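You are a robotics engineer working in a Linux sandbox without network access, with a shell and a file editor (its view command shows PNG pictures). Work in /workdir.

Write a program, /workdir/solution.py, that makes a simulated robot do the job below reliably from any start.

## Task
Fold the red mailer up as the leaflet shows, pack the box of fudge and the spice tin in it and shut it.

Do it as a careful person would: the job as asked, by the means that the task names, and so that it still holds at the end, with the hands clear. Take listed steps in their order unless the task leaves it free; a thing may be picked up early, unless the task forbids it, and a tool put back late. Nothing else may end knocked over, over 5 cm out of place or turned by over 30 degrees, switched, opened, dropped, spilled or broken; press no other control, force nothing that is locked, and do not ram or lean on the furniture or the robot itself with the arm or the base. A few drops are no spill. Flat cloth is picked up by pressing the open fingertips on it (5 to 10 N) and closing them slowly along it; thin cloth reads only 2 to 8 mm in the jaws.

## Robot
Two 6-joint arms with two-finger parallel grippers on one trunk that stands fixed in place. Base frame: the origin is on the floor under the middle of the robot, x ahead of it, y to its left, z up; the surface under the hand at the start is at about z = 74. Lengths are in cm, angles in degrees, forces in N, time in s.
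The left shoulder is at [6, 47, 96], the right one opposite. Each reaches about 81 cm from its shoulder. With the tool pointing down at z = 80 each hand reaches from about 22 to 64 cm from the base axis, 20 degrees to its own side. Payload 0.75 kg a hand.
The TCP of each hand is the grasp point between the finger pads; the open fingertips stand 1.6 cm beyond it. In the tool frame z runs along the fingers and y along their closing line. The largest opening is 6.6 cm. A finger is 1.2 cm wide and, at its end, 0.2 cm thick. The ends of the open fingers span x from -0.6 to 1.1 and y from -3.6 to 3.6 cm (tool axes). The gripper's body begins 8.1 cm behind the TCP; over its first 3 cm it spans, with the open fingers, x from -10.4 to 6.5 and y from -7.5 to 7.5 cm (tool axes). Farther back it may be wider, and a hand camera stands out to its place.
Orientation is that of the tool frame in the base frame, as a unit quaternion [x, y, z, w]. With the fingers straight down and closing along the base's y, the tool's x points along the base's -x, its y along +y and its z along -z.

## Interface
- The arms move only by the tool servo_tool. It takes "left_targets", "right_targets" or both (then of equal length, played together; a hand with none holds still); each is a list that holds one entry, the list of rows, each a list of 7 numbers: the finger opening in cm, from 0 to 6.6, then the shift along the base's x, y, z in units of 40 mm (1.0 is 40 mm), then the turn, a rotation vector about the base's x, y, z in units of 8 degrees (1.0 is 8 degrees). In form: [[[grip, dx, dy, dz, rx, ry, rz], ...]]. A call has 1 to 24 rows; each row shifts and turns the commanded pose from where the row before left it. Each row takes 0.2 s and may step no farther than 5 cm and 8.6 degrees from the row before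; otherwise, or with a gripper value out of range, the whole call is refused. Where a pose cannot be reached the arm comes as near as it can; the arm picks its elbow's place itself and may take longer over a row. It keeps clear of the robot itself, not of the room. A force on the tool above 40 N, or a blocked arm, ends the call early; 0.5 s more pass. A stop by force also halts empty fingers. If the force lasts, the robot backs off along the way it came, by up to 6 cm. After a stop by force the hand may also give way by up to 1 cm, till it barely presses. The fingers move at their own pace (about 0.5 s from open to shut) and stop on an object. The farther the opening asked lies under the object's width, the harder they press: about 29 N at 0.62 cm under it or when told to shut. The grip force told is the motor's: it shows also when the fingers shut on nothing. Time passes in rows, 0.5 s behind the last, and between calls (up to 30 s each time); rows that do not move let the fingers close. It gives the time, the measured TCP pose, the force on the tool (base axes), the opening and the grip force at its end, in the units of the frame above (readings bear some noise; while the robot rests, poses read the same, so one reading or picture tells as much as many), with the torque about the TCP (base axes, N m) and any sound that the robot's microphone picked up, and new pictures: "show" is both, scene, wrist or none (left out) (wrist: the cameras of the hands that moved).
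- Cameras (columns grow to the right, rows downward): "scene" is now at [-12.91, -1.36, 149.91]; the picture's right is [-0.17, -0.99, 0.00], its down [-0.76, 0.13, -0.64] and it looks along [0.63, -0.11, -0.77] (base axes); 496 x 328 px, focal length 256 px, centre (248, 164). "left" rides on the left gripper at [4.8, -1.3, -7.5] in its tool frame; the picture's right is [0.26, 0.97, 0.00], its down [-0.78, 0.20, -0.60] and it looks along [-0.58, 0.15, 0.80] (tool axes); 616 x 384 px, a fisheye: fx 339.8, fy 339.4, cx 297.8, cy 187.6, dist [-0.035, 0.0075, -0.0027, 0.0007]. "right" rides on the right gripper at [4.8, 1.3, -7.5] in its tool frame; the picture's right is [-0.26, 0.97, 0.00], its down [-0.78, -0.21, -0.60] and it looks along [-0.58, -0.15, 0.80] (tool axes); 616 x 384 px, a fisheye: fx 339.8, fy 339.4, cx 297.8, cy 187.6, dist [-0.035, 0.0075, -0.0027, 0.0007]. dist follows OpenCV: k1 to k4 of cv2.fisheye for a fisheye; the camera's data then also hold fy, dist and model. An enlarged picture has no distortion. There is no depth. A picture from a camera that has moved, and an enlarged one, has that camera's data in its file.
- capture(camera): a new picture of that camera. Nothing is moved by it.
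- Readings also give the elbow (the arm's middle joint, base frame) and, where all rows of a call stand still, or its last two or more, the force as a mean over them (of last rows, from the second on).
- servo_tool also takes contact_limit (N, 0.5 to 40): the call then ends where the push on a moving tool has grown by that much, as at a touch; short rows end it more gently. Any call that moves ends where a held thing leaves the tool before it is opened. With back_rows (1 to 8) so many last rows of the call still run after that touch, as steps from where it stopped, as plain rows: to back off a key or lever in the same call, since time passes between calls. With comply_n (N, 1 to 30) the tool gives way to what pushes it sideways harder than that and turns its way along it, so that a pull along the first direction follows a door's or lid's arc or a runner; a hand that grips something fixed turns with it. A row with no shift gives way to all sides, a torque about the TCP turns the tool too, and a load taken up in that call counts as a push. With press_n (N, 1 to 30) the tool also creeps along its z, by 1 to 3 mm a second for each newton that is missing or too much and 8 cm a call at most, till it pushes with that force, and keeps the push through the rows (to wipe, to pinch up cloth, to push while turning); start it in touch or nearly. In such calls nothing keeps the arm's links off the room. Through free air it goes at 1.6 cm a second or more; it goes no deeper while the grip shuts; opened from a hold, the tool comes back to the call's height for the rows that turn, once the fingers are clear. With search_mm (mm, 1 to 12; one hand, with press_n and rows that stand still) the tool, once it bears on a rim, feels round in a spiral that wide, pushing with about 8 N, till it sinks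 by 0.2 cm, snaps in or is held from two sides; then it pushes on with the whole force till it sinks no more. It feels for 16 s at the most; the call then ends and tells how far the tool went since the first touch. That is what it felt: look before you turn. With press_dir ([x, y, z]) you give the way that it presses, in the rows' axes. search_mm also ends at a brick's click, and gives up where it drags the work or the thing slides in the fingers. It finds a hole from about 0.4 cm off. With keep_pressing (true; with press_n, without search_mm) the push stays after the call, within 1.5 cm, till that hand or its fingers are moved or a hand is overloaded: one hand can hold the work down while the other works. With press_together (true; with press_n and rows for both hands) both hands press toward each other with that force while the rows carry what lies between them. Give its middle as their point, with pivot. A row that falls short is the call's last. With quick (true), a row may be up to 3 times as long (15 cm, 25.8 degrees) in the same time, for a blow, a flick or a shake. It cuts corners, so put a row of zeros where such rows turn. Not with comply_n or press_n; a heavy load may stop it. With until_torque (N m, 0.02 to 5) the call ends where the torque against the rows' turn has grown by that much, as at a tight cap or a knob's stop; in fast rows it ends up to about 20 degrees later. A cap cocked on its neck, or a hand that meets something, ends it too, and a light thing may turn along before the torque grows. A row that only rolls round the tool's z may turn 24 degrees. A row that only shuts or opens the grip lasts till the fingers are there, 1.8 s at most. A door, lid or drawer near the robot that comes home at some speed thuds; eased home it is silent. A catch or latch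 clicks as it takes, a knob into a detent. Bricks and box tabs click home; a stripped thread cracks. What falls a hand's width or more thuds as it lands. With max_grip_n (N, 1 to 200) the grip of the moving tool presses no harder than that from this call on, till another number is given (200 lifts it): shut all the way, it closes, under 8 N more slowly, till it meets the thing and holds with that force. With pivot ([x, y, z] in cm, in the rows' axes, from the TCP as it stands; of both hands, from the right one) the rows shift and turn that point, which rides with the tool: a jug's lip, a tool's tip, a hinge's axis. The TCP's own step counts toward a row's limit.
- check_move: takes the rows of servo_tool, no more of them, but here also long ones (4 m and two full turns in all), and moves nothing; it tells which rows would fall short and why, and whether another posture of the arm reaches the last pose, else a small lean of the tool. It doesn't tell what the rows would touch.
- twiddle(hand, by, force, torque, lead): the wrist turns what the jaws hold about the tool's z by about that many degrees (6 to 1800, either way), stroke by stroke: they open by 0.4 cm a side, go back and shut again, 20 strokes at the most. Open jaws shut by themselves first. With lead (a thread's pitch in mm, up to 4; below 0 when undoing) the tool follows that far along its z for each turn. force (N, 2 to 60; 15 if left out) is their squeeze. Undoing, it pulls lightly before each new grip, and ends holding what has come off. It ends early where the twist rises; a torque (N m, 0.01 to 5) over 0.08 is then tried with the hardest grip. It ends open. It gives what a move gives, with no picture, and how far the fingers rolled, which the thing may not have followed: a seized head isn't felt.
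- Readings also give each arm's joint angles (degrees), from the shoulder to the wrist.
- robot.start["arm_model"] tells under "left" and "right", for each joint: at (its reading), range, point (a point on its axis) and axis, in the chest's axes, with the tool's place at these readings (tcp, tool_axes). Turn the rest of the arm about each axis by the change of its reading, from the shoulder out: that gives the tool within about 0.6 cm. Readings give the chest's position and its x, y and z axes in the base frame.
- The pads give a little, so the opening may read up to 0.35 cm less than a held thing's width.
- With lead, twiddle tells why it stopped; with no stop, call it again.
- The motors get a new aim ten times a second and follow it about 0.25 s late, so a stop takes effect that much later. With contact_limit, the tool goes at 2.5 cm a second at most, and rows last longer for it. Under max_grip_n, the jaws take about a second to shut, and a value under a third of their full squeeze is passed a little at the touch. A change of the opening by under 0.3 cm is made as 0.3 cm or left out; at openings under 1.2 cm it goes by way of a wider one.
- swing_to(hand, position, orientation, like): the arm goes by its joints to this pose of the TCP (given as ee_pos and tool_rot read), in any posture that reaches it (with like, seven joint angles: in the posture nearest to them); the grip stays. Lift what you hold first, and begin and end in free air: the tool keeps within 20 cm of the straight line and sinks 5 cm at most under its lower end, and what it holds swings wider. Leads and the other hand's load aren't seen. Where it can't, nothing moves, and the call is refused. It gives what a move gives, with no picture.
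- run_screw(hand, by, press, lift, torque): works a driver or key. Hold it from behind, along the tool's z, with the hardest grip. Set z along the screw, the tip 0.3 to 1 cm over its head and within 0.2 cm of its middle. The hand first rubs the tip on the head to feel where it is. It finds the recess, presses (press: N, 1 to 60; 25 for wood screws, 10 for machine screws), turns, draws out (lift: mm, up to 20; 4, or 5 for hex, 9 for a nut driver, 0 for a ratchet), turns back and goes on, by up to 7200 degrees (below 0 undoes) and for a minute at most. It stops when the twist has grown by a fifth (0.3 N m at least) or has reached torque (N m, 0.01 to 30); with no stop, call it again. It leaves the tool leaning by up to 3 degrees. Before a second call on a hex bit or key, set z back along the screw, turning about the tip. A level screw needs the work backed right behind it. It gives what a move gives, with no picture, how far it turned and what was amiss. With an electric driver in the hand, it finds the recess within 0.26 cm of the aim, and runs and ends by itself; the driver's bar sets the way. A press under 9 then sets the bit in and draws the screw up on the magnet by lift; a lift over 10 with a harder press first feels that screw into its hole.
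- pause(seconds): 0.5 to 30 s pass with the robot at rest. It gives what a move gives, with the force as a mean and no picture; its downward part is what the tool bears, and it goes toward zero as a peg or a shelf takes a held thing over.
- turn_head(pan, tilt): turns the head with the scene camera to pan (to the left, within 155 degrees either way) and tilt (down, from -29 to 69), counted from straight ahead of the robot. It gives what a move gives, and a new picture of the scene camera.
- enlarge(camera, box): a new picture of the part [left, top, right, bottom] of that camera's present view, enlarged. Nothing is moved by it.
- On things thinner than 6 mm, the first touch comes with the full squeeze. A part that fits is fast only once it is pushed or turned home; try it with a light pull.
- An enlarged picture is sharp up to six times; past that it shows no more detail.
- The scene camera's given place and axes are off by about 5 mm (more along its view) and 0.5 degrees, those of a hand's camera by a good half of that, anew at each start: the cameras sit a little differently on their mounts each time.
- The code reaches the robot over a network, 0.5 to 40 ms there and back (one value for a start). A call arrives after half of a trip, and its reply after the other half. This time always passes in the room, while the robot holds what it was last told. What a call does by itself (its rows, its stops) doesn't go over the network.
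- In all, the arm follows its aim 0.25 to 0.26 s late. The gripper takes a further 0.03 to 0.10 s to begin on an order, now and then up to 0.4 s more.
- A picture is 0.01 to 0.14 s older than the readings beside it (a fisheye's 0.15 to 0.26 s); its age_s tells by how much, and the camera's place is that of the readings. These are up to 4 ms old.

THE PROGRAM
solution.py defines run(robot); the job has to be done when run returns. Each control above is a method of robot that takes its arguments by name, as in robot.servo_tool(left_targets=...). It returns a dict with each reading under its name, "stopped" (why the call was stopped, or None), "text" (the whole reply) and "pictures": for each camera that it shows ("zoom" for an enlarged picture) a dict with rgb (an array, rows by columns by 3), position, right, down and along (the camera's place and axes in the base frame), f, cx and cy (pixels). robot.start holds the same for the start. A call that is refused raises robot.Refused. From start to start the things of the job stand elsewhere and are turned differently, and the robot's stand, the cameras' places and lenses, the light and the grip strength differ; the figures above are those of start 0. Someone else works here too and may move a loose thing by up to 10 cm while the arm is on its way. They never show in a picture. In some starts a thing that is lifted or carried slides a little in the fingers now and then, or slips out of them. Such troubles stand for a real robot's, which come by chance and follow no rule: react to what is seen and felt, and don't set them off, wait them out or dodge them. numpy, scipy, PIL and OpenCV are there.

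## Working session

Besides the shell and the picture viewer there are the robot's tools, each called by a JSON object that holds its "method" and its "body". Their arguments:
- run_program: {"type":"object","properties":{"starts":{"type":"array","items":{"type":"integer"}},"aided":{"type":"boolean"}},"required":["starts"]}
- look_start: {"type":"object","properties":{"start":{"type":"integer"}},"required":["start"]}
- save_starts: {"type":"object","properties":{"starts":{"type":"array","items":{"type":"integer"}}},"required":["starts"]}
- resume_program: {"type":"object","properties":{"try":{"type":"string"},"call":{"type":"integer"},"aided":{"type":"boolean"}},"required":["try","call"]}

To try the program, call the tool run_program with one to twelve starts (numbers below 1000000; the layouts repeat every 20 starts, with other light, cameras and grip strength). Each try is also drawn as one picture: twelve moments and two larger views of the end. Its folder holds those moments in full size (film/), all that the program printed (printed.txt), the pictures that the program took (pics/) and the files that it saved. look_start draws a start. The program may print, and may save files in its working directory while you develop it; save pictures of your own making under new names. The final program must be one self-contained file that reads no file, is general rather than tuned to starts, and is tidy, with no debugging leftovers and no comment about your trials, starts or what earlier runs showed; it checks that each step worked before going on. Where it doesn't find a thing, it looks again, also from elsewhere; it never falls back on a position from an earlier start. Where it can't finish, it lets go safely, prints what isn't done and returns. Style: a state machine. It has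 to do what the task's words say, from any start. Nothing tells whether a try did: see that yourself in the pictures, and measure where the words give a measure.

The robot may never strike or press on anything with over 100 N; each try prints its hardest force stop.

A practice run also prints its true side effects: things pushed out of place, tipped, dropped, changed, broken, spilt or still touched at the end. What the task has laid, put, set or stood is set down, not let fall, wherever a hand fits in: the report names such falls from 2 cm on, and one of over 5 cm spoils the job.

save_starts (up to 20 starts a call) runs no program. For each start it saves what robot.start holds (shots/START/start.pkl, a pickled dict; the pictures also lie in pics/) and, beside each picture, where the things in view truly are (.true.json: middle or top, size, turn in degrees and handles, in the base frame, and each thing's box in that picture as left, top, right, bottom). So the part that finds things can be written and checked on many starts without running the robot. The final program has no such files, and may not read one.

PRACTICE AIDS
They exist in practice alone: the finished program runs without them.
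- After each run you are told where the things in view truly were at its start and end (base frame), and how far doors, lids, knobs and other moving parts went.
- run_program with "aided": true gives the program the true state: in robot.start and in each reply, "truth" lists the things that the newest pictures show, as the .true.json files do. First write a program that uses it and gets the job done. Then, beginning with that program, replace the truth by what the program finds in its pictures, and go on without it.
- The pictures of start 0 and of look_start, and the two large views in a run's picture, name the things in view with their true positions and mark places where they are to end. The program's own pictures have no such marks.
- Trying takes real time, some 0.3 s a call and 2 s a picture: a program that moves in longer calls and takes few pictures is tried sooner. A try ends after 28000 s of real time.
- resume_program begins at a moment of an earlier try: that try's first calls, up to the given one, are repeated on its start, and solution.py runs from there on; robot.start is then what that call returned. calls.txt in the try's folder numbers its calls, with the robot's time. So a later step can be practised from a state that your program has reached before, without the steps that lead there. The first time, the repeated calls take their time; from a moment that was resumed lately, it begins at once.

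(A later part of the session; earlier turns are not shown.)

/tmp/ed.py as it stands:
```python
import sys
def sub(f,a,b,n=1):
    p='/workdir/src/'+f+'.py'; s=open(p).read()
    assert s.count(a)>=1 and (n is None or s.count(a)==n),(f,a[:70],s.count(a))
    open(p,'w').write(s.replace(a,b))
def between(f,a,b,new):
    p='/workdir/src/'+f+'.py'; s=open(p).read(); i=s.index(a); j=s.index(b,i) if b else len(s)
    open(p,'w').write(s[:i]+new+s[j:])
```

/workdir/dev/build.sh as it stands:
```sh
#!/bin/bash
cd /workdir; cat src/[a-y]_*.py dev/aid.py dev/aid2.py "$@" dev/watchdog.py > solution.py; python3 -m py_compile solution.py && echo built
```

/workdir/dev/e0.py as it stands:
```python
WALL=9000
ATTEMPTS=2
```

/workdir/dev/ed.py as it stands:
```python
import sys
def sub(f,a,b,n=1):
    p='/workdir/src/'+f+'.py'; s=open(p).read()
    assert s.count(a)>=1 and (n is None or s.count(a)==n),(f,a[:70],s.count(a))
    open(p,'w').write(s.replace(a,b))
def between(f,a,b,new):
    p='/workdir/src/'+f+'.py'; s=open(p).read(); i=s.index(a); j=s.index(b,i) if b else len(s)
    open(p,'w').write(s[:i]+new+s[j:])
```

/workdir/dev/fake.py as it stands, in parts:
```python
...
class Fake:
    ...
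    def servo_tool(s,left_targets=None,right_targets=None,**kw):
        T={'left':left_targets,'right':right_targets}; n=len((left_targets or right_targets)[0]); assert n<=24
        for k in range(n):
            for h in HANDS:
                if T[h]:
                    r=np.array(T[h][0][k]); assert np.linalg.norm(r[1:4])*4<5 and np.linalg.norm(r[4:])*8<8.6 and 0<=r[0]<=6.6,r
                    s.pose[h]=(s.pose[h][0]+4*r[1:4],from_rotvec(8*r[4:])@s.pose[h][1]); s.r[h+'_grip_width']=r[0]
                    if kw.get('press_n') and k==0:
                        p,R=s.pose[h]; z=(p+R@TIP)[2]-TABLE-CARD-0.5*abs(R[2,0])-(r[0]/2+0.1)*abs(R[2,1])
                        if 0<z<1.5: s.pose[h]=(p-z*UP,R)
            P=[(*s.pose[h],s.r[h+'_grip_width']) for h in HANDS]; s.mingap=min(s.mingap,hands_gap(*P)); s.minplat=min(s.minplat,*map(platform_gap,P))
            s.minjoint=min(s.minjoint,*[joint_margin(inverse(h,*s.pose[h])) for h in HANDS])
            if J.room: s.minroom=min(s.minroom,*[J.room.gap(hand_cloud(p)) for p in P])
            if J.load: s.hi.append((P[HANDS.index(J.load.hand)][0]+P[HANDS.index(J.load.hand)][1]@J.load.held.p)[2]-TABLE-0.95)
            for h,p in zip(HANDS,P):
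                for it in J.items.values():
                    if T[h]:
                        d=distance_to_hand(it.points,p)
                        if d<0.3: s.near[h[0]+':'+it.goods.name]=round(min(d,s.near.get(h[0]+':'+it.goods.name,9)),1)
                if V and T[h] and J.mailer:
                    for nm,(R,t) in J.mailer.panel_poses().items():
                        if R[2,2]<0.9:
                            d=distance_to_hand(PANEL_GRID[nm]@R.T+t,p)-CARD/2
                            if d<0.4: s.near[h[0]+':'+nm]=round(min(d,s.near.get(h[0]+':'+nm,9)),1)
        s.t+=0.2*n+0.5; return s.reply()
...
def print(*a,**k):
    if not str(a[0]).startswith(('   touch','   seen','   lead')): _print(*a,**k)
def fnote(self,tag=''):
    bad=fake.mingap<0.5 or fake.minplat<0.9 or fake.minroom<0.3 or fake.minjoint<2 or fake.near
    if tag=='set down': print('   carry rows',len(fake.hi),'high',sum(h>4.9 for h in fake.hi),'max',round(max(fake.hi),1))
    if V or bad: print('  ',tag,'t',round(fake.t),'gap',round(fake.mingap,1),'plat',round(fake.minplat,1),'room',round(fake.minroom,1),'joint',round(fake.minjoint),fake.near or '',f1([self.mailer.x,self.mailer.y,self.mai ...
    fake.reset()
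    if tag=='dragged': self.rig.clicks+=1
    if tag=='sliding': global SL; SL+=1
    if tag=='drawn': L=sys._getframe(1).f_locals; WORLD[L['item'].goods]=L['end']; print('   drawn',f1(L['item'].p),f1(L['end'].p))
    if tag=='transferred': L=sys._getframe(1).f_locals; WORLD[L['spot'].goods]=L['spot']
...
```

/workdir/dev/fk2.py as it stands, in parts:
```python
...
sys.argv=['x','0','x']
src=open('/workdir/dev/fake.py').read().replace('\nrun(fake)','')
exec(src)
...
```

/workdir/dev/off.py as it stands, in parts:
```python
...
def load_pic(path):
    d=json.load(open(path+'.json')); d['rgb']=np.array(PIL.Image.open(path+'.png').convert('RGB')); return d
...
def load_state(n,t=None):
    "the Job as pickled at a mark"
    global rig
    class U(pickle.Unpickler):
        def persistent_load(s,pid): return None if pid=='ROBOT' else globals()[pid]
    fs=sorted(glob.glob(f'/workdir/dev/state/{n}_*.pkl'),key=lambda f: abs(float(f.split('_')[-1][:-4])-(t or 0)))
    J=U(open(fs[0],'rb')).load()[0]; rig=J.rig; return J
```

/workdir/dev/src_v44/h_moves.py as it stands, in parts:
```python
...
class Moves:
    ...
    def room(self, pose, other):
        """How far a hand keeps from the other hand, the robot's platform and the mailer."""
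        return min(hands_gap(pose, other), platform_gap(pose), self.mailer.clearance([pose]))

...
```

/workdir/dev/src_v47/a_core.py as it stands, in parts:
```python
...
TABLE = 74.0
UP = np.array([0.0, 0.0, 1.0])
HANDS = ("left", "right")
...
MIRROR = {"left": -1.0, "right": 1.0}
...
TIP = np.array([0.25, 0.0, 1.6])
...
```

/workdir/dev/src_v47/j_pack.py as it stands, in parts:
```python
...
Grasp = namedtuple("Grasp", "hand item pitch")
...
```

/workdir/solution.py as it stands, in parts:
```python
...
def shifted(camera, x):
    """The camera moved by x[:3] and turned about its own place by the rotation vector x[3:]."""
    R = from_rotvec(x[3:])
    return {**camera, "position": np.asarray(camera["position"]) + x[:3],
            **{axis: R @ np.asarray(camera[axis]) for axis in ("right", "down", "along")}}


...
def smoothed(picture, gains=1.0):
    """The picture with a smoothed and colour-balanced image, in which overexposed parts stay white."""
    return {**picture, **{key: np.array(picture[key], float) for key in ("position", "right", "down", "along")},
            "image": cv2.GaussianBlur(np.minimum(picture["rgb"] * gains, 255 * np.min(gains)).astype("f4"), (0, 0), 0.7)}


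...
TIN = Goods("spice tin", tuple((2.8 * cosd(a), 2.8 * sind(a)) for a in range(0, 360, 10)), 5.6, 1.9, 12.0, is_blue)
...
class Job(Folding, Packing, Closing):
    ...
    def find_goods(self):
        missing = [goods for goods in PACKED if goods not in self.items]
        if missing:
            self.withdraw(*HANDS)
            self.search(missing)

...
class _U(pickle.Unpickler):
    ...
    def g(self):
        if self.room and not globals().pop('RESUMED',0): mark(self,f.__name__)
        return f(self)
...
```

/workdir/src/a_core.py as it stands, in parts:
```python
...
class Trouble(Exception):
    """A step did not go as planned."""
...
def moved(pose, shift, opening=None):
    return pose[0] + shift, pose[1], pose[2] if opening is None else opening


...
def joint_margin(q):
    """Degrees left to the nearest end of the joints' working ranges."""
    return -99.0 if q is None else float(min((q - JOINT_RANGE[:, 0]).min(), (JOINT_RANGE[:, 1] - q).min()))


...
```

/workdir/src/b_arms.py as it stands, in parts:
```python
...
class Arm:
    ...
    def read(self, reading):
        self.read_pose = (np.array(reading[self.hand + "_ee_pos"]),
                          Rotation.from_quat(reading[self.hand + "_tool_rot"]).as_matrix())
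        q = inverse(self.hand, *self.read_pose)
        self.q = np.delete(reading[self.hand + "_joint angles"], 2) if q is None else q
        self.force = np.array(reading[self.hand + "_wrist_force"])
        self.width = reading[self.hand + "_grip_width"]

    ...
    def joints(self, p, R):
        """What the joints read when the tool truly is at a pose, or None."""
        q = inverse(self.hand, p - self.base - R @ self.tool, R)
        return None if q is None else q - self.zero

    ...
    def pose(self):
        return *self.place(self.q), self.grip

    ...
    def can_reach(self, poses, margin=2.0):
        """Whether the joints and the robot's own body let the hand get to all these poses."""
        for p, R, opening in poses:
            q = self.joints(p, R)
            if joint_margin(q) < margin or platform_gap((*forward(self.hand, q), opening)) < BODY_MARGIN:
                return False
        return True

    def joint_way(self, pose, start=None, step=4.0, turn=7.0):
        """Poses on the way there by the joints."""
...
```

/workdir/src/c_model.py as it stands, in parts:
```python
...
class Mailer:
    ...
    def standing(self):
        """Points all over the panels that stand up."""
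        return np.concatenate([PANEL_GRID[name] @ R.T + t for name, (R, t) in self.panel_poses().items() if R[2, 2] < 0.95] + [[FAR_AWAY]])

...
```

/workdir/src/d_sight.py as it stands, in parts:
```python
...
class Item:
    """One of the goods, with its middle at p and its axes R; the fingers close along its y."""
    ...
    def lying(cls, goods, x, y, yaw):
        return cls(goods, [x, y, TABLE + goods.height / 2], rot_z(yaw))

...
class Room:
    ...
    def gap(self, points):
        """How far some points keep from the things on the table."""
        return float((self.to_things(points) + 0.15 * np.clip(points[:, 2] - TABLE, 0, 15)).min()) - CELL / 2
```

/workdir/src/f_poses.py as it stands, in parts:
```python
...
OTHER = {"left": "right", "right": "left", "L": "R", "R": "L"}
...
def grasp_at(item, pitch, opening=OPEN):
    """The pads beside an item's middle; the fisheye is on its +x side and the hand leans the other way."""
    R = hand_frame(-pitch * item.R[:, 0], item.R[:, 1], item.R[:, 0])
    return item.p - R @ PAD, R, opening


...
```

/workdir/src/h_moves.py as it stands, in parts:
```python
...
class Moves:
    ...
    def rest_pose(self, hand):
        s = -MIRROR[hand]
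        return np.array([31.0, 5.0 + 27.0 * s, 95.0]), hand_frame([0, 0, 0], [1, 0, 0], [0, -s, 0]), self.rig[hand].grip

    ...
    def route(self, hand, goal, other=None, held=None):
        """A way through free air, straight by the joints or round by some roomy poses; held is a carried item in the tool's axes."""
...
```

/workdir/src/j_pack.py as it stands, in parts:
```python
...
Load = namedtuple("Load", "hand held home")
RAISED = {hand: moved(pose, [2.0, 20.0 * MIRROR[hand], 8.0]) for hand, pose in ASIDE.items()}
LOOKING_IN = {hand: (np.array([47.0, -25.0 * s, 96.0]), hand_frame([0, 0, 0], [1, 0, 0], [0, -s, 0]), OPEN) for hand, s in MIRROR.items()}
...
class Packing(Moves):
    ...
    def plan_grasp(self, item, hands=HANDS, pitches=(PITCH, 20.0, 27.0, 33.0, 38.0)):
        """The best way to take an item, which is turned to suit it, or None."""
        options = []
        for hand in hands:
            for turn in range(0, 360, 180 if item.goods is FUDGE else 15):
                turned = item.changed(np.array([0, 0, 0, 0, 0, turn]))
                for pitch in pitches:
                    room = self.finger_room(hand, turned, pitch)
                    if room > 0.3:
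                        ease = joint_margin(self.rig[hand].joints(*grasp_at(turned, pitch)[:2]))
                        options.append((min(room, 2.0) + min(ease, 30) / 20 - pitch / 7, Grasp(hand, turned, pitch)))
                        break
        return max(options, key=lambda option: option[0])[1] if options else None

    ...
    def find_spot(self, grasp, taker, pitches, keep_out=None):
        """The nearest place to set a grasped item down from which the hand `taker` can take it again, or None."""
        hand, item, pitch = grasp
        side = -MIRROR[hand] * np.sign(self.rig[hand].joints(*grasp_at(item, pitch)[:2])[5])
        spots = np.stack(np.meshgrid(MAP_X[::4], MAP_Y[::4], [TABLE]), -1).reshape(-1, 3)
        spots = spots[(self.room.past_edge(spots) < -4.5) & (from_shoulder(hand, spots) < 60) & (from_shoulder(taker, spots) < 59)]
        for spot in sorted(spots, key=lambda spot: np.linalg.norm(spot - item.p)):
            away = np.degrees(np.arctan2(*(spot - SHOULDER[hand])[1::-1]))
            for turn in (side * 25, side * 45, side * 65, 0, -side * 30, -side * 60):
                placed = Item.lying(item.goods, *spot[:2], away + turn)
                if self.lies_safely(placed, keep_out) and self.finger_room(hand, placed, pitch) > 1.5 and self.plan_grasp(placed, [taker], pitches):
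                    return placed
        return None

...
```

```bash
cd /workdir; cat > /tmp/p3.py <<'E'
exec(open('/workdir/dev/ed.py').read())
between('j_pack','        side = -MIRROR[hand]','        spots = np.stack','''        start = self.rig[hand].joints(*grasp_at(item, pitch)[:2])

        def twist(placed):
            q = self.rig[hand].joints(*grasp_at(placed, pitch)[:2])
            return np.inf if q is None else np.abs(q - start).max()

''')
sub('j_pack','''            for turn in (side * 25, side * 45, side * 65, 0, -side * 30, -side * 60):
                placed = Item.lying(item.goods, *spot[:2], away + turn)
''','''            for placed in sorted((Item.lying(item.goods, *spot[:2], away + turn) for turn in range(-60, 61, 30)), key=twist):
''')
E
python3 /tmp/p3.py; python3 - <<'E'
p='/workdir/dev/fake.py'; s=open(p).read()
s=s.replace("'max',round(max(fake.hi),1))","'max',round(max(fake.hi),1),''.join(str(int(min(h,9))) for h in fake.hi))")
open(p,'w').write(s)
E
cat dev/fk.sh; dev/fk.sh "range(0,10)" "range(10,20)" >/dev/null; grep -h -e "^==" -e "carry rows" -e Trouble -e "^   at" -e "cpu" /tmp/fa.txt /tmp/fb.txt | cut -c1-150
```

```text
#!/bin/bash
# fk.sh A B: fake runs in two processes
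cd /workdir
OMP_NUM_THREADS=1 timeout 560 python3 dev/fake.py "$1" > /tmp/fa.txt 2>&1 &
OMP_NUM_THREADS=1 timeout 560 python3 dev/fake.py "$2" > /tmp/fb.txt 2>&1
wait; cat /tmp/fa.txt /tmp/fb.txt | cut -c1-200
== layout 0 (36.5 13.0 -60.0)
   carry rows 39 high 0 max 3.5 011233333333333333333333333322110000000
   carry rows 92 high 54 max 8.0 01123346777777666666666655555555555544444444444443333335677777777777777777665543322100000000
   carry rows 54 high 32 max 8.0 011233566666666665335677777777777777665543322100000000
   t 802 calls 351 pics 50 slides 1 cpu 13
== layout 1 (23.5 22.0 -88.0)
   carry rows 29 high 0 max 3.6 01123333333333333322110000000
   carry rows 22 high 0 max 3.5 0112333333322110000000
   carry rows 50 high 0 max 4.1 01123333333333333333444443333333333333322110000000
   carry rows 78 high 37 max 8.0 011233333333333444444444445555555566666665335677777777777777665543322100000000
   carry rows 52 high 23 max 8.0 0112333333333335677777777777777777665543322100000000
   t 868 calls 390 pics 51 slides 2 cpu 17
== layout 2 (42.0 14.0 -65.0)
   carry rows 38 high 0 max 3.5 01123333333333322333333333322110000000
   carry rows 32 high 0 max 3.7 01123333333333333333322110000000
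   carry rows 68 high 46 max 8.0 01123356777777777776666666666665335677777777777777665543322100000000
   carry rows 23 high 0 max 3.4 00123333333322110000000
   carry rows 92 high 64 max 9.7 01123333444455555666666777777888888889999999999999998765335677777777777777665543322100000000
   t 858 calls 387 pics 50 slides 1 cpu 15
== layout 3 (40.0 19.5 -68.0)
   carry rows 61 high 0 max 3.8 0112333333333333333333333333333333333333333333333322110000000
   carry rows 24 high 0 max 3.4 001233333333322110000000
   carry rows 31 high 0 max 3.5 0112333333333333333322110000000
   carry rows 63 high 41 max 8.0 011233567777777777766666665335677777777777777665543322100000000
   carry rows 95 high 61 max 9.5 01123356789999888888777777766666665555555554444444444333335677777777777777777665543322100000000
   t 905 calls 401 pics 52 slides 2 cpu 17
== layout 4 (23.0 5.5 -100.0)
   carry rows 24 high 0 max 3.5 011233333333322110000000
   carry rows 23 high 0 max 3.5 01123333333322110000000
   carry rows 29 high 0 max 3.8 01123333333333333322110000000
   carry rows 64 high 36 max 8.0 0112335677776666655555444443335677777777777777665543322100000000
   carry rows 52 high 30 max 8.0 0112335666666665335677777777777777665543322100000000
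   t 884 calls 396 pics 52 slides 2 cpu 18
== layout 5 (29.0 9.0 -55.0)
   carry rows 22 high 0 max 3.5 0112333333322110000000
   carry rows 23 high 0 max 3.5 01123333333322110000000
   carry rows 30 high 0 max 3.6 011233333333333333322110000000
   carry rows 49 high 26 max 8.0 0112335677654335677777777777777665543322100000000
   carry rows 94 high 72 max 9.5 0112335689999998888888888777777777777777777766666666666665335677777777777777665543322100000000
   t 873 calls 390 pics 50 slides 1 cpu 17
== layout 6 (24.0 14.0 -87.0)
   carry rows 59 high 0 max 4.5 01123333333333334444444444444444444333333333333322110000000
   carry rows 21 high 0 max 3.5 011233333322110000000
   carry rows 45 high 20 max 8.0 011233333335677777777777777665543322100000000
   carry rows 93 high 71 max 9.5 011233568999999888888888877777777777777777776666666666665335677777777777777665543322100000000
   t 854 calls 372 pics 50 slides 1 cpu 16
== layout 7 (36.0 18.0 -80.0)
   carry rows 21 high 0 max 3.5 011233333322110000000
   carry rows 20 high 0 max 3.5 01123333322110000000
   carry rows 54 high 0 max 4.2 011233333333333344444444444444333333333333322110000000
   carry rows 77 high 55 max 8.0 01123356777777776666666666666666666666665335677777777777777665543322100000000
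   carry rows 90 high 62 max 9.7 011233334444455555666666777777888888889999999999998765335677777777777777665543322100000000
   t 892 calls 397 pics 50 slides 1 cpu 16
== layout 8 (28.0 -1.5 -118.0)
   carry rows 26 high 0 max 3.5 01123333333333322110000000
   carry rows 65 high 23 max 8.0 01123333333333333333333333335677777777777777777665543322100000000
   carry rows 52 high 20 max 8.0 0112333333333333335677777777777777665543322100000000
   t 856 calls 373 pics 53 slides 2 cpu 16
== layout 9 (36.0 18.5 -123.0)
   carry rows 54 high 21 max 6.0 011233323344455555566555556655555544433233322110000000
   carry rows 22 high 0 max 3.5 0112333333322110000000
   carry rows 32 high 0 max 4.2 01123333344444443333322110000000
   carry rows 57 high 35 max 9.5 011233567899988777665335677777777777777665543322100000000
   carry rows 66 high 23 max 8.0 011233333333322222233333333335677777777777777777665543322100000000
   t 841 calls 379 pics 49 slides 1 cpu 15
== layout 10 (32.5 23.0 -88.0)
   carry rows 20 high 0 max 3.5 01123333322110000000
   carry rows 32 high 0 max 3.7 01123333333333333333322110000000
   carry rows 22 high 0 max 3.5 0112333333322110000000
   carry rows 36 high 0 max 3.9 011233333333333333333333322110000000
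   carry rows 63 high 41 max 8.0 011233567777777777776666665335677777777777777665543322100000000
   carry rows 64 high 23 max 8.0 0112333333333333333333333335677777777777777777665543322100000000
   t 904 calls 407 pics 50 slides 1 cpu 18
== layout 11 (42.0 8.5 -170.0)
   carry rows 58 high 39 max 9.5 0112335689999999999999999999999999999999998753322110000000
   carry rows 60 high 33 max 9.5 011233467899999988888877777766666655555444443333322110000000
   carry rows 97 high 75 max 9.7 0112335677777778888888888888888999999999999999999999998765335677777777777777777665543322100000000
   carry rows 94 high 72 max 9.7 0112335677777777777777777777788888888888888889999999998765335677777777777777665543322100000000
   t 890 calls 385 pics 52 slides 2 cpu 19
== layout 12 (40.5 21.0 -155.0)
   carry rows 41 high 0 max 3.5 01123333333333333333333333333322110000000
   carry rows 95 high 73 max 8.0 01123356777777777777666666666666666666666666666666666666665335677777777777777665543322100000000
   carry rows 87 high 65 max 8.0 011233467777777777777766666666666677777777777777775335677777777777777665543322100000000
   t 838 calls 364 pics 52 slides 2 cpu 16
== layout 13 (31.5 8.5 -51.0)
   carry rows 76 high 54 max 8.0 0112335777777777777777766666666666665335677777777777777777665543322100000000
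   carry rows 21 high 0 max 3.5 011233333322110000000
   carry rows 92 high 64 max 9.7 01123333444455555666666777777888888889999999999999998765335677777777777777665543322100000000
   t 797 calls 352 pics 50 slides 1 cpu 15
== layout 14 (24.0 4.5 -88.0)
   carry rows 37 high 0 max 3.5 0112333333333333333333333322110000000
   carry rows 30 high 0 max 4.0 011233333333333333322110000000
   carry rows 72 high 36 max 8.0 011233333333444444444555555556666665335677777777777777665543322100000000
   carry rows 90 high 63 max 9.7 011233334444555566666777777888888899999999999999998765335677777777777777665543322100000000
   t 844 calls 371 pics 51 slides 2 cpu 18
== layout 15 (27.5 22.5 -89.0)
   carry rows 32 high 0 max 3.5 01123333333333333333322110000000
   carry rows 30 high 0 max 3.9 011233333333333333322110000000
   carry rows 93 high 71 max 8.0 011233567777777777776666666666666666666666666666666666665335677777777777777665543322100000000
   carry rows 61 high 34 max 8.0 0112335677766555544443335677777777777777777665543322100000000
   t 853 calls 375 pics 50 slides 1 cpu 17
== layout 16 (30.0 20.0 -70.0)
   carry rows 23 high 0 max 3.5 01123333333322110000000
   carry rows 31 high 0 max 4.1 0112333333444433333322110000000
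   carry rows 22 high 0 max 3.5 0112333333322110000000
   carry rows 31 high 0 max 3.6 0112333333333333333322110000000
   carry rows 73 high 37 max 8.0 0112333333334444444445555555566666665335677777777777777665543322100000000
   carry rows 58 high 32 max 8.0 0112335677665554443335677777777777777777665543322100000000
   t 892 calls 401 pics 49 slides 1 cpu 16
== layout 17 (37.5 24.5 -82.0)
   carry rows 60 high 0 max 4.3 011233333333333333444444444444444443333333333333322110000000
   carry rows 35 high 0 max 3.5 01123333333333333333333322110000000
   carry rows 21 high 0 max 3.5 011233333322110000000
   carry rows 36 high 0 max 3.8 011233333333333333333333322110000000
   carry rows 61 high 34 max 8.0 0112333444455555666666665335677777777777777665543322100000000
   carry rows 63 high 23 max 8.0 011233333333333333333333335677777777777777777665543322100000000
   t 850 calls 385 pics 48 slides 1 cpu 15
== layout 18 (33.5 13.0 -103.0)
   carry rows 55 high 0 max 4.0 0112333333333333333333333333333333333333333322110000000
   carry rows 30 high 0 max 3.5 011233333333333333322110000000
   carry rows 19 high 0 max 3.5 0112333322110000000
   carry rows 95 high 73 max 9.5 01123356789999998888888888877777777777777777776666666666665335677777777777777665543322100000000
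   carry rows 94 high 72 max 9.5 0112335689999998888888888777777777777777777766666666666665335677777777777777665543322100000000
   t 871 calls 390 pics 50 slides 1 cpu 17
== layout 19 (29.0 22.0 -80.0)
   carry rows 31 high 0 max 3.5 0112333333333333333322110000000
   carry rows 50 high 0 max 4.2 01123333333333344444444444433333333333322110000000
   carry rows 31 high 7 max 6.5 0112334566655544433322110000000
   carry rows 78 high 40 max 8.0 011233333333344444444445555555555666666665335677777777777777665543322100000000
   carry rows 55 high 32 max 9.5 0112335678998654335677777777777777777665543322100000000
   t 845 calls 379 pics 49 slides 1 cpu 15
```

```bash
cd /workdir; cat > /tmp/p4.py <<'E'
exec(open('/workdir/dev/ed.py').read())
between('h_moves','    def route','    def travel','''    def route(self, hand, goal, other=None, held=None):
        """A way through free air, straight by the joints or round by some roomy poses.

        held is a carried item in the tool's axes; it is kept low, but clear of the table.
        """
        arm, other = self.rig[hand], other or self.rig[OTHER[hand]].pose
        start, s, load, card = arm.target, MIRROR[hand], held and held.points, self.mailer.standing()
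        floor = min((p + R @ TIP)[2] for p, R, _ in (start, goal)) - 0.5

        def aloft(pose):
            p, R, _ = pose
            return moved(pose, UP * max(0.0, floor - (p + R @ TIP)[2], TABLE + 2.3 - (p + load @ R.T)[:, 2].min() if held else 0.0))

        def leeway(pose):
            if not held:
                return self.leeway(pose, other)
            points = pose[0] + load @ pose[1].T
            return min(self.leeway(moved(pose, 0, held.goods.width), other), cdist(points, card).min(), self.room.gap(points))

        need = min(1.8, leeway(start) - 0.3, leeway(goal) - 0.3)
        shifts = [(0, 0, 0), (0, 0, 4), (0, 0, 8), (-1, -7 * s, 3), (-2, -14 * s, 6), (-7, 0, 4), (-14, 0, 6), (-4, 7 * s, 4)]
        shifts += [(0, -4 * s, 0), (3, -8 * s, 0), (-4, -4 * s, 0)] if held else []
        poses = [moved(end, np.array(shift)) for end in (start, goal) for shift in shifts] + [self.rest_pose(hand)]
        last, rest = len(shifts), len(poses) - 1

        @lru_cache(maxsize=None)
        def leg(a, b):
            if a == b:
                return []
            if b == last or arm.can_reach([poses[b]]):
                way = [aloft(pose) for pose in arm.joint_way(poses[b], poses[a])]
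                if all(leeway(pose) > need and joint_margin(arm.joints(*pose[:2])) > -2 for pose in way):
                    return way + way[-1:] * (b != last)
            return None

        def length(chain):
            return sum(np.linalg.norm((poses[a][0] - poses[b][0]) * [1, 1, 4 if held else 1]) + 2 * (a != b) for a, b in zip(chain, chain[1:]))

        for chain in sorted(((0, a, *middle, last + b, last) for a in range(last) for b in range(last) for middle in ((), (rest,))), key=length):
            if all(leg(a, b) is not None for a, b in zip(chain, chain[1:])):
                return [pose for a, b in zip(chain, chain[1:]) for pose in leg(a, b)]
        raise Trouble(f"found no free way for the {hand} hand")

''')
E
python3 /tmp/p4.py; python3 - <<'E'
p='/workdir/dev/fake.py'; s=open(p).read()
s=s.replace("s.hi.append((P[HANDS.index(J.load.hand)][0]+P[HANDS.index(J.load.hand)][1]@J.load.held.p)[2]-TABLE-0.95)","c=P[HANDS.index(J.load.hand)][0]+P[HANDS.index(J.load.hand)][1]@J.load.held.p; s.hi.append(c[2]-TABLE-0.95); s.edge+=J.room.past_edge(c)>-1")
s=s.replace("s.hi=[]","s.hi=[]; s.edge=0").replace("'max',round(max(fake.hi),1),''.join(str(int(min(h,9))) for h in fake.hi))","'max',round(max(fake.hi),1),'edge',fake.edge,''.join(str(int(min(h,9))) for h in fake.hi[::2]))")
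open(p,'w').write(s)
E
dev/fk.sh "range(0,10)" "range(10,20)" >/dev/null; grep -h -e "^==" -e "carry rows" -e Trouble -e "^   at"  /tmp/fa.txt /tmp/fb.txt | grep -v "high 0 max [0-9.]* edge 0" | cut -c1-150;  grep -h cpu /tmp/fa.txt /tmp/fb.txt | awk '{printf "%s/%s ",$2,$NF}'
```

```text
== layout 0 (36.5 13.0 -60.0)
   carry rows 91 high 23 max 8.0 edge 0 0133333334444444444443333335777777777653210000
   carry rows 55 high 20 max 8.0 edge 0 0133333333367777777653210000
== layout 1 (23.5 22.0 -88.0)
   carry rows 78 high 20 max 8.0 edge 0 013333333333333333333357777777654320000
   carry rows 52 high 23 max 8.0 edge 0 01333333677777777654320000
== layout 2 (42.0 14.0 -65.0)
   carry rows 68 high 20 max 8.0 edge 0 0133333333333333357777777654320000
   carry rows 92 high 64 max 9.7 edge 33 0133445556667778888999999986357777777654320000
== layout 3 (40.0 19.5 -68.0)
   carry rows 63 high 20 max 8.0 edge 0 01333333333333367777777653210000
   carry rows 93 high 62 max 8.0 edge 0 01334445555666666666776666535777777777653210000
== layout 4 (23.0 5.5 -100.0)
   carry rows 67 high 20 max 8.0 edge 0 0133333333333333367777777653210000
   carry rows 51 high 20 max 8.0 edge 0 01333333367777777653210000
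== layout 5 (29.0 9.0 -55.0)
   carry rows 49 high 20 max 8.0 edge 0 0133333367777777653210000
   carry rows 94 high 72 max 9.5 edge 14 01358999888887777777776666666357777777654320000
== layout 6 (24.0 14.0 -87.0)
   carry rows 45 high 20 max 8.0 edge 0 01333367777777653210000
   carry rows 93 high 71 max 9.5 edge 54 01358999888887777777776666665367777777653210000
== layout 7 (36.0 18.0 -80.0)
   carry rows 77 high 20 max 8.0 edge 0 013333333333333333333367777777653210000
   carry rows 90 high 62 max 9.7 edge 33 013344455666777888899999986357777777654320000
== layout 8 (28.0 -1.5 -118.0)
   carry rows 65 high 23 max 8.0 edge 0 013333333333335777777777653210000
   carry rows 52 high 20 max 8.0 edge 0 01333333357777777654320000
== layout 9 (36.0 18.5 -123.0)
   carry rows 54 high 21 max 6.0 edge 0 013334455565565554433321000
   carry rows 55 high 20 max 8.0 edge 0 0133333333367777777653210000
   carry rows 66 high 23 max 8.0 edge 0 013333333333333677777777654320000
== layout 10 (32.5 23.0 -88.0)
   carry rows 63 high 20 max 8.0 edge 0 01333333333333367777777653210000
   carry rows 64 high 23 max 8.0 edge 0 01333333333333677777777654320000
== layout 11 (42.0 8.5 -170.0)
   carry rows 58 high 39 max 9.5 edge 13 01358999999999999999985321000
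   carry rows 60 high 33 max 9.5 edge 13 013479998887776665554433321000
   carry rows 97 high 75 max 9.5 edge 14 0135799998888887777777776666635777777777653210000
   carry rows 89 high 58 max 9.5 edge 16 013589988887777666555544443367777777653210000
== layout 12 (40.5 21.0 -155.0)
   carry rows 95 high 73 max 8.0 edge 3 013577777766666666666666666665367777777653210000
   carry rows 87 high 20 max 8.0 edge 0 01333333333333333333333333367777777653210000
== layout 13 (31.5 8.5 -51.0)
   carry rows 76 high 54 max 8.0 edge 0 01356666666666666653677777777654320000
   carry rows 92 high 64 max 9.7 edge 13 0133445556667778888999999986357777777654320000
== layout 14 (24.0 4.5 -88.0)
   carry rows 73 high 20 max 8.0 edge 0 0133333333333333333367777777653210000
   carry rows 90 high 63 max 9.7 edge 28 013344556667778889999999986357777777654320000
== layout 15 (27.5 22.5 -89.0)
   carry rows 93 high 71 max 8.0 edge 0 01357777776666666666666666665367777777653210000
   carry rows 60 high 23 max 8.0 edge 0 013333333333677777777654320000
== layout 16 (30.0 20.0 -70.0)
   carry rows 73 high 20 max 8.0 edge 0 0133333333333333333367777777653210000
   carry rows 59 high 23 max 8.0 edge 0 013333333335777777777653210000
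== layout 17 (37.5 24.5 -82.0)
   carry rows 62 high 20 max 8.0 edge 0 0133333333333357777777654320000
   carry rows 63 high 23 max 8.0 edge 0 01333333333335777777777653210000
== layout 18 (33.5 13.0 -103.0)
   carry rows 95 high 73 max 9.5 edge 0 013579998888887777777776666665367777777653210000
   carry rows 94 high 72 max 9.5 edge 50 01358999888887777777776666666357777777654320000
== layout 19 (29.0 22.0 -80.0)
   carry rows 79 high 20 max 8.0 edge 0 0133333333333333333333367777777653210000
   carry rows 57 high 23 max 8.0 edge 0 01333333335777777777653210000
800/13 868/18 857/18 903/18 884/18 872/19 853/18 891/18 855/17 840/15 903/18 888/23 836/20 796/17 843/19 852/18 892/16 850/16 870/20 845/15 
```

```bash
cd /workdir; cat > /tmp/p5.py <<'E'
exec(open('/workdir/dev/ed.py').read())
sub('j_pack','''                        ease = joint_margin(self.rig[hand].joints(*grasp_at(turned, pitch)[:2]))
                        options.append((min(room, 2.0) + min(ease, 30) / 20 - pitch / 7, Grasp(hand, turned, pitch)))
''','''                        q = self.rig[hand].joints(*grasp_at(turned, pitch)[:2])
                        merit = min(room, 2.0) + min(joint_margin(q), 30) / 20 - pitch / 7 - abs(q[5] - PACKING_ROLL) / 110
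                        options.append((merit, Grasp(hand, turned, pitch)))
''')
sub('j_pack','RAISED = {','PACKING_ROLL = -100.0\nRAISED = {')
E
python3 /tmp/p5.py; dev/fk.sh "range(0,10)" "range(10,20)" >/dev/null; grep -h -e "^==" -e "carry rows" -e Trouble -e "^   at"  /tmp/fa.txt /tmp/fb.txt | grep -v -e "high 0 max [0-9.]* edge 0" -e "high 2[03] max 8.0 edge 0" | cut -c1-150 | grep -B1 -v "^==";  grep -h cpu /tmp/fa.txt /tmp/fb.txt | awk '{printf "%s/%s ",$2,$NF}'; sed -n '/layout 11/,/layout 12/p' /tmp/fb.txt | head -20 | cut -c1-150
```

```text
== layout 2 (42.0 14.0 -65.0)
   carry rows 52 high 20 max 8.0 edge 6 01333333357777777654320000
--
== layout 5 (29.0 9.0 -55.0)
   carry rows 57 high 32 max 9.7 edge 5 01333689975367777777653210000
== layout 6 (24.0 14.0 -87.0)
   carry rows 59 high 37 max 10.3 edge 16 013578999975367777777653210000
== layout 7 (36.0 18.0 -80.0)
   carry rows 54 high 20 max 8.0 edge 9 013333333357777777654320000
--
== layout 9 (36.0 18.5 -123.0)
   carry rows 54 high 21 max 6.0 edge 0 013334455565565554433321000
--
== layout 11 (42.0 8.5 -170.0)
   carry rows 60 high 41 max 9.5 edge 14 013589999999999999999985321000
   carry rows 60 high 33 max 9.5 edge 13 013479998887776665554433321000
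   carry rows 97 high 75 max 9.5 edge 14 0135799998888887777777776666635777777777653210000
   carry rows 51 high 20 max 8.0 edge 2 01333333367777777653210000
== layout 12 (40.5 21.0 -155.0)
   carry rows 70 high 36 max 8.0 edge 0 01356665555444333357777777654320000
   carry rows 81 high 33 max 8.0 edge 0 01356655544444443333333367777777653210000
== layout 13 (31.5 8.5 -51.0)
   carry rows 76 high 54 max 8.0 edge 0 01356666666666666653677777777654320000
== layout 14 (24.0 4.5 -88.0)
   carry rows 87 high 60 max 9.8 edge 26 01334455667778889999999975367777777653210000
== layout 15 (27.5 22.5 -89.0)
   carry rows 93 high 71 max 8.0 edge 0 01357777776666666666666666665367777777653210000
--
== layout 18 (33.5 13.0 -103.0)
   carry rows 95 high 73 max 9.5 edge 0 013579998888887777777776666665367777777653210000
   carry rows 57 high 32 max 9.7 edge 9 01333689975367777777653210000
809/13 865/17 855/14 911/16 885/17 871/15 853/16 894/15 854/16 867/14 914/19 887/20 833/18 796/13 841/18 851/18 902/16 860/14 882/18 845/14 == layout 11 (42.0 8.5 -170.0)
   shift spice tin right 13.0 (49.4 -21.6 75.0) to (52.0 -41.0 75.0) (67.4) for right
   on table t 18 gap 9 plat 9 room -1.2 joint 17  (42.0 8.5 -170.0)
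   carry rows 60 high 41 max 9.5 edge 14 013589999999999999999985321000
   shift box of fudge right 13.0 (45.7 -31.1 75.0) to (60.0 -47.0 75.0) (60.0) for right
   carry rows 60 high 33 max 9.5 edge 13 013479998887776665554433321000
   carry rows 97 high 75 max 9.5 edge 14 0135799998888887777777776666635777777777653210000
   carry rows 51 high 20 max 8.0 edge 2 01333333367777777653210000
The mailer is folded, packed and shut.
   t 887 calls 384 pics 52 slides 2 cpu 20
== layout 12 (40.5 21.0 -155.0)
```

```bash
cd /workdir; echo 'WALL=9000; ATTEMPTS=4' > dev/e0.py; dev/build.sh dev/e0.py; cp -r src dev/src_v48; python3 -m py_compile solution.py; python3 - <<'E'
exec(open('/workdir/dev/off.py').read())
J=load_state(46,26.4); J.packed=set(); J.load=None
pic=load_pic('/workdir/runs/047_start46/pics/012_scene')
J.eyes.scene=lambda: shifted(smoothed(pic,J.eyes.gains['scene']),J.eyes.shift)
J.withdraw=lambda *a: None; J.search=lambda m: print('search',[g.name for g in m])
J.find_goods(); print(len(J.items))
J.items[TIN]=Item.lying(TIN,50,20,0); J.find_goods(); print(len(J.items))
E
```

```text
built
2
2
```

{"method": "run_program", "body": {"starts": [60,63,70,73,75,76,98,79,44,49,25,28], "aided": true}}

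```text
start 60: the program ran to its end; ended at 885 s after 551 calls; force stops 1, the hardest at 40 N; side effects: none; picture: runs/048_start60/film.png
truly, at the start (base frame, cm): red mailer middle [37.1, 13.8, 74.1], turned -60.0 degrees; box of fudge middle [46.4, -17.6, 74.9], turned 20.0 degrees; red mailer inside top [37.4, 14.0, 74.3], turned -60.0 degrees; spice tin middle [61.3, -19.2, 74.9], turned -130.0 degrees; red mailer left back ear middle [39.0, 27.4, 74.1], turned to 0.0 degrees (shut 90.0, open 0.0); red mailer back wall middle [44.6, 18.1, 74.1], turned to -0.0 degrees (shut 90.0, open 0.0); red mailer left lid wing middle [46.9, 31.0, 74.1], turned to 0.0 degrees (shut 90.0, open 0.0); red mailer lid middle [51.9, 22.3, 74.1], turned to -0.0 degrees (shut 90.0, open 0.0); red mailer left outer wall middle [31.1, 24.3, 74.1], turned to -0.0 degrees (shut 90.0, open 0.0); red mailer left wall top middle [29.3, 27.4, 74.1], turned to 0.0 degrees (shut 90.0, open 0.0); red mailer right back ear middle [49.9, 8.5, 74.1], turned to 0.0 degrees (shut 90.0, open 0.0); red mailer left inner wall middle [27.5, 30.4, 74.1], turned to 0.0 degrees (shut 90.0, open 0.0); red mailer tuck flap middle [59.0, 26.3, 74.1], turned to -0.0 degrees (shut 90.0, open 0.0); red mailer right lid wing middle [57.0, 13.5, 74.1], turned to 0.0 degrees (shut 90.0, open 0.0); red mailer left front ear middle [24.3, 19.0, 74.1], turned to -0.0 degrees (shut 90.0, open 0.0); red mailer front wall middle [29.6, 9.5, 74.1], turned to 0.0 degrees (shut 90.0, open 0.0)
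truly, at the end (base frame, cm): red mailer middle [30.4, 5.0, 74.2], turned -71.0 degrees; box of fudge middle [39.6, 39.7, 74.9], turned 18.0 degrees; red mailer inside top [30.8, 5.1, 74.3], turned -71.0 degrees; spice tin middle [61.3, -19.2, 74.9], turned -130.0 degrees; red mailer left lid wing middle [41.3, 19.4, 81.0], turned to 0.7 degrees (shut 90.0, open 0.0); red mailer left wall top middle [26.3, 17.0, 79.7], turned to 48.1 degrees (shut 90.0, open 0.0); red mailer left inner wall middle [27.3, 14.1, 81.2], turned to 56.8 degrees (shut 90.0, open 0.0); red mailer right inner wall middle [36.5, -13.2, 74.2], turned to 0.1 degrees (shut 90.0, open 0.0); red mailer left back ear middle [33.9, 14.9, 77.9], turned to 95.2 degrees (shut 90.0, open 0.0); red mailer right wall top middle [35.4, -9.8, 74.2], turned to 0.2 degrees (shut 90.0, open 0.0); red mailer right front ear middle [30.0, -4.1, 77.5], turned to 89.9 degrees (shut 90.0, open 0.0); red mailer left outer wall middle [26.9, 15.2, 76.8], turned to 53.6 degrees (shut 90.0, open 0.0); red mailer right outer wall middle [34.3, -6.5, 74.1], turned to -0.0 degrees (shut 90.0, open 0.0); red mailer left front ear middle [24.5, 11.8, 77.5], turned to 94.2 degrees (shut 90.0, open 0.0); red mailer right back ear middle [39.3, -0.9, 77.9], turned to 89.7 degrees (shut 90.0, open 0.0); red mailer lid middle [44.5, 9.8, 81.0], turned to -0.9 degrees (shut 90.0, open 0.0)
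truly, parts that move: red mailer left back ear turns from 90 (shut) to 0 (open) degrees: 0 at the start, 0 to 168.3 on the way, 95.2 at the end; red mailer back wall turns from 90 (shut) to 0 (open) degrees: -0 at the start, -0 to 90.5 on the way, 36 at the end; red mailer left lid wing turns from 90 (shut) to 0 (open) degrees: 0 at the start, 0 to 0.9 on the way, 0.7 at the end; red mailer lid turns from 90 (shut) to 0 (open) degrees: -0 at the start, -0.9 to 0.3 on the way, -0.9 at the end; red mailer left outer wall turns from 90 (shut) to 0 (open) degrees: -0 at the start, -0.5 to 94.7 on the way, 53.6 at the end; red mailer left wall top turns from 90 (shut) to 0 (open) degrees: 0 at the start, -1.8 to 91.8 on the way, 48.1 at the end; red mailer right back ear turns from 90 (shut) to 0 (open) degrees: 0 at the start, 0 to 162.9 on the way, 89.7 at the end; red mailer left inner wall turns from 90 (shut) to 0 (open) degrees: 0 at the start, 0 to 105.6 on the way, 56.8 at the end

start 63: the program ran to its end; ended at 226 s after 140 calls; force stops 0; side effects: none; picture: runs/048_start63/film.png
truly, at the start (base frame, cm): red mailer middle [40.9, 19.2, 74.1], turned -68.0 degrees; box of fudge middle [36.0, -2.6, 74.9], turned 10.0 degrees; red mailer inside top [41.2, 19.4, 74.3], turned -68.0 degrees; spice tin middle [60.9, -5.5, 74.9], turned -155.0 degrees; red mailer left outer wall middle [36.3, 30.4, 74.1], turned to -0.0 degrees (shut 90.0, open 0.0); red mailer left wall top middle [34.9, 33.8, 74.1], turned to 0.0 degrees (shut 90.0, open 0.0); red mailer left back ear middle [44.6, 32.5, 74.1], turned to 0.0 degrees (shut 90.0, open 0.0); red mailer left inner wall middle [33.6, 37.0, 74.1], turned to 0.0 degrees (shut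 90.0, open 0.0); red mailer left front ear middle [28.9, 26.1, 74.1], turned to -0.0 degrees (shut 90.0, open 0.0); red mailer left lid wing middle [52.9, 35.1, 74.1], turned to 0.0 degrees (shut 90.0, open 0.0); red mailer back wall middle [48.9, 22.5, 74.1], turned to -0.0 degrees (shut 90.0, open 0.0); red mailer front wall middle [32.9, 16.0, 74.1], turned to 0.0 degrees (shut 90.0, open 0.0); red mailer lid middle [56.7, 25.7, 74.1], turned to -0.0 degrees (shut 90.0, open 0.0); red mailer right back ear middle [52.9, 12.4, 74.1], turned to 0.0 degrees (shut 90.0, open 0.0); red mailer tuck flap middle [64.2, 28.8, 74.1], turned to -0.0 degrees (shut 90.0, open 0.0); red mailer right outer wall middle [45.4, 8.0, 74.1], turned to -0.0 degrees (shut 90.0, open 0.0)
truly, at the end (base frame, cm): red mailer middle [41.1, 19.0, 74.2], turned -66.0 degrees; box of fudge middle [45.0, 43.6, 74.9], turned 25.0 degrees; red mailer inside top [41.4, 19.2, 74.3], turned -66.0 degrees; spice tin middle [66.6, -4.6, 74.9], turned -155.0 degrees; red mailer left wall top middle [34.8, 33.4, 74.2], turned to -0.1 degrees (shut 90.0, open 0.0); red mailer left inner wall middle [33.4, 36.7, 74.2], turned to 0.1 degrees (shut 90.0, open 0.0); red mailer left outer wall middle [36.2, 30.1, 74.2], turned to 0.0 degrees (shut 90.0, open 0.0); red mailer left front ear middle [28.9, 25.6, 74.2], turned to 0.0 degrees (shut 90.0, open 0.0); red mailer left back ear middle [44.5, 32.4, 74.2], turned to 0.0 degrees (shut 90.0, open 0.0); red mailer front wall middle [33.2, 15.6, 74.2], turned to 0.0 degrees (shut 90.0, open 0.0); red mailer back wall middle [49.0, 22.5, 74.2], turned to -0.0 degrees (shut 90.0, open 0.0); red mailer left lid wing middle [52.7, 35.1, 74.2], turned to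 0.0 degrees (shut 90.0, open 0.0); red mailer lid middle [56.8, 25.9, 74.2], turned to 0.0 degrees (shut 90.0, open 0.0); red mailer right front ear middle [37.6, 5.7, 74.2], turned to 0.0 degrees (shut 90.0, open 0.0); red mailer right inner wall middle [48.7, 1.4, 74.2], turned to 0.0 degrees (shut 90.0, open 0.0); red mailer right outer wall middle [45.9, 8.0, 74.2], turned to 0.0 degrees (shut 90.0, open 0.0)
truly, parts that move: red mailer left outer wall turns from 90 (shut) to 0 (open) degrees: -0 at the start, -0 to -0 on the way, 0 at the end; red mailer left wall top turns from 90 (shut) to 0 (open) degrees: 0 at the start, -0.1 to 0 on the way, -0.1 at the end; red mailer left back ear turns from 90 (shut) to 0 (open) degrees: 0 at the start, 0 to 0 on the way, 0 at the end; red mailer left inner wall turns from 90 (shut) to 0 (open) degrees: 0 at the start, 0 to 0.1 on the way, 0.1 at the end; red mailer left front ear turns from 90 (shut) to 0 (open) degrees: -0 at the start, -0 to -0 on the way, 0 at the end; red mailer left lid wing turns from 90 (shut) to 0 (open) degrees: 0 at the start, 0 to 0 on the way, 0 at the end; red mailer back wall turns from 90 (shut) to 0 (open) degrees: -0 at the start, -0 to -0 on the way, -0 at the end; red mailer front wall turns from 90 (shut) to 0 (open) degrees: 0 at the start, 0 to 0 on the way, 0 at the end

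start 70: the program ran to its end; ended at 1398 s after 806 calls; force stops 1, the hardest at 40 N; side effects: none; picture: runs/048_start70/film.png
truly, at the start (base frame, cm): red mailer middle [33.0, 22.6, 74.1], turned -88.0 degrees; box of fudge middle [44.4, -1.9, 74.9], turned -110.0 degrees; red mailer inside top [33.4, 22.6, 74.3], turned -88.0 degrees; spice tin middle [53.8, -3.9, 74.9], turned 113.0 degrees; red mailer right inner wall middle [33.8, 3.4, 74.1], turned to 0.0 degrees (shut 90.0, open 0.0); red mailer right wall top middle [33.6, 6.9, 74.1], turned to 0.0 degrees (shut 90.0, open 0.0); red mailer right outer wall middle [33.5, 10.5, 74.1], turned to -0.0 degrees (shut 90.0, open 0.0); red mailer back wall middle [41.7, 22.9, 74.1], turned to -0.0 degrees (shut 90.0, open 0.0); red mailer front wall middle [24.4, 22.2, 74.1], turned to 0.0 degrees (shut 90.0, open 0.0); red mailer left outer wall middle [32.5, 34.7, 74.1], turned to -0.0 degrees (shut 90.0, open 0.0); red mailer right front ear middle [24.9, 11.3, 74.1], turned to -0.0 degrees (shut 90.0, open 0.0); red mailer left back ear middle [41.0, 33.8, 74.1], turned to 0.0 degrees (shut 90.0, open 0.0); red mailer left front ear middle [24.0, 33.1, 74.1], turned to -0.0 degrees (shut 90.0, open 0.0); red mailer left wall top middle [32.3, 38.2, 74.1], turned to 0.0 degrees (shut 90.0, open 0.0); red mailer right back ear middle [42.0, 12.1, 74.1], turned to 0.0 degrees (shut 90.0, open 0.0); red mailer left inner wall middle [32.2, 41.8, 74.1], turned to 0.0 degrees (shut 90.0, open 0.0)
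truly, at the end (base frame, cm): red mailer middle [36.3, 11.2, 74.1], turned -96.0 degrees; box of fudge middle [36.5, 14.8, 75.2], turned 173.0 degrees; red mailer inside top [36.7, 11.2, 74.3], turned -96.0 degrees; spice tin middle [36.1, 7.9, 75.2], turned 105.0 degrees; red mailer left wall top middle [37.2, 19.7, 80.7], turned to 83.5 degrees (shut 90.0, open 0.0); red mailer left lid wing middle [37.0, 18.8, 79.0], turned to 91.7 degrees (shut 90.0, open 0.0); red mailer left outer wall middle [37.2, 20.0, 77.4], turned to 89.6 degrees (shut 90.0, open 0.0); red mailer left inner wall middle [37.1, 19.3, 77.5], turned to 95.9 degrees (shut 90.0, open 0.0); red mailer left back ear middle [40.2, 19.3, 77.3], turned to 89.5 degrees (shut 90.0, open 0.0); red mailer lid middle [36.5, 11.2, 81.4], turned to 82.7 degrees (shut 90.0, open 0.0); red mailer tuck flap middle [31.3, 11.7, 79.2], turned to 95.7 degrees (shut 90.0, open 0.0); red mailer front wall middle [30.9, 11.8, 77.4], turned to 89.5 degrees (shut 90.0, open 0.0); red mailer right wall top middle [35.4, 2.7, 80.7], turned to 86.7 degrees (shut 90.0, open 0.0); red mailer back wall middle [41.7, 10.6, 77.4], turned to 89.4 degrees (shut 90.0, open 0.0); red mailer right outer wall middle [35.3, 2.4, 77.4], turned to 89.6 degrees (shut 90.0, open 0.0); red mailer right lid wing middle [35.4, 4.1, 79.1], turned to 103.2 degrees (shut 90.0, open 0.0)
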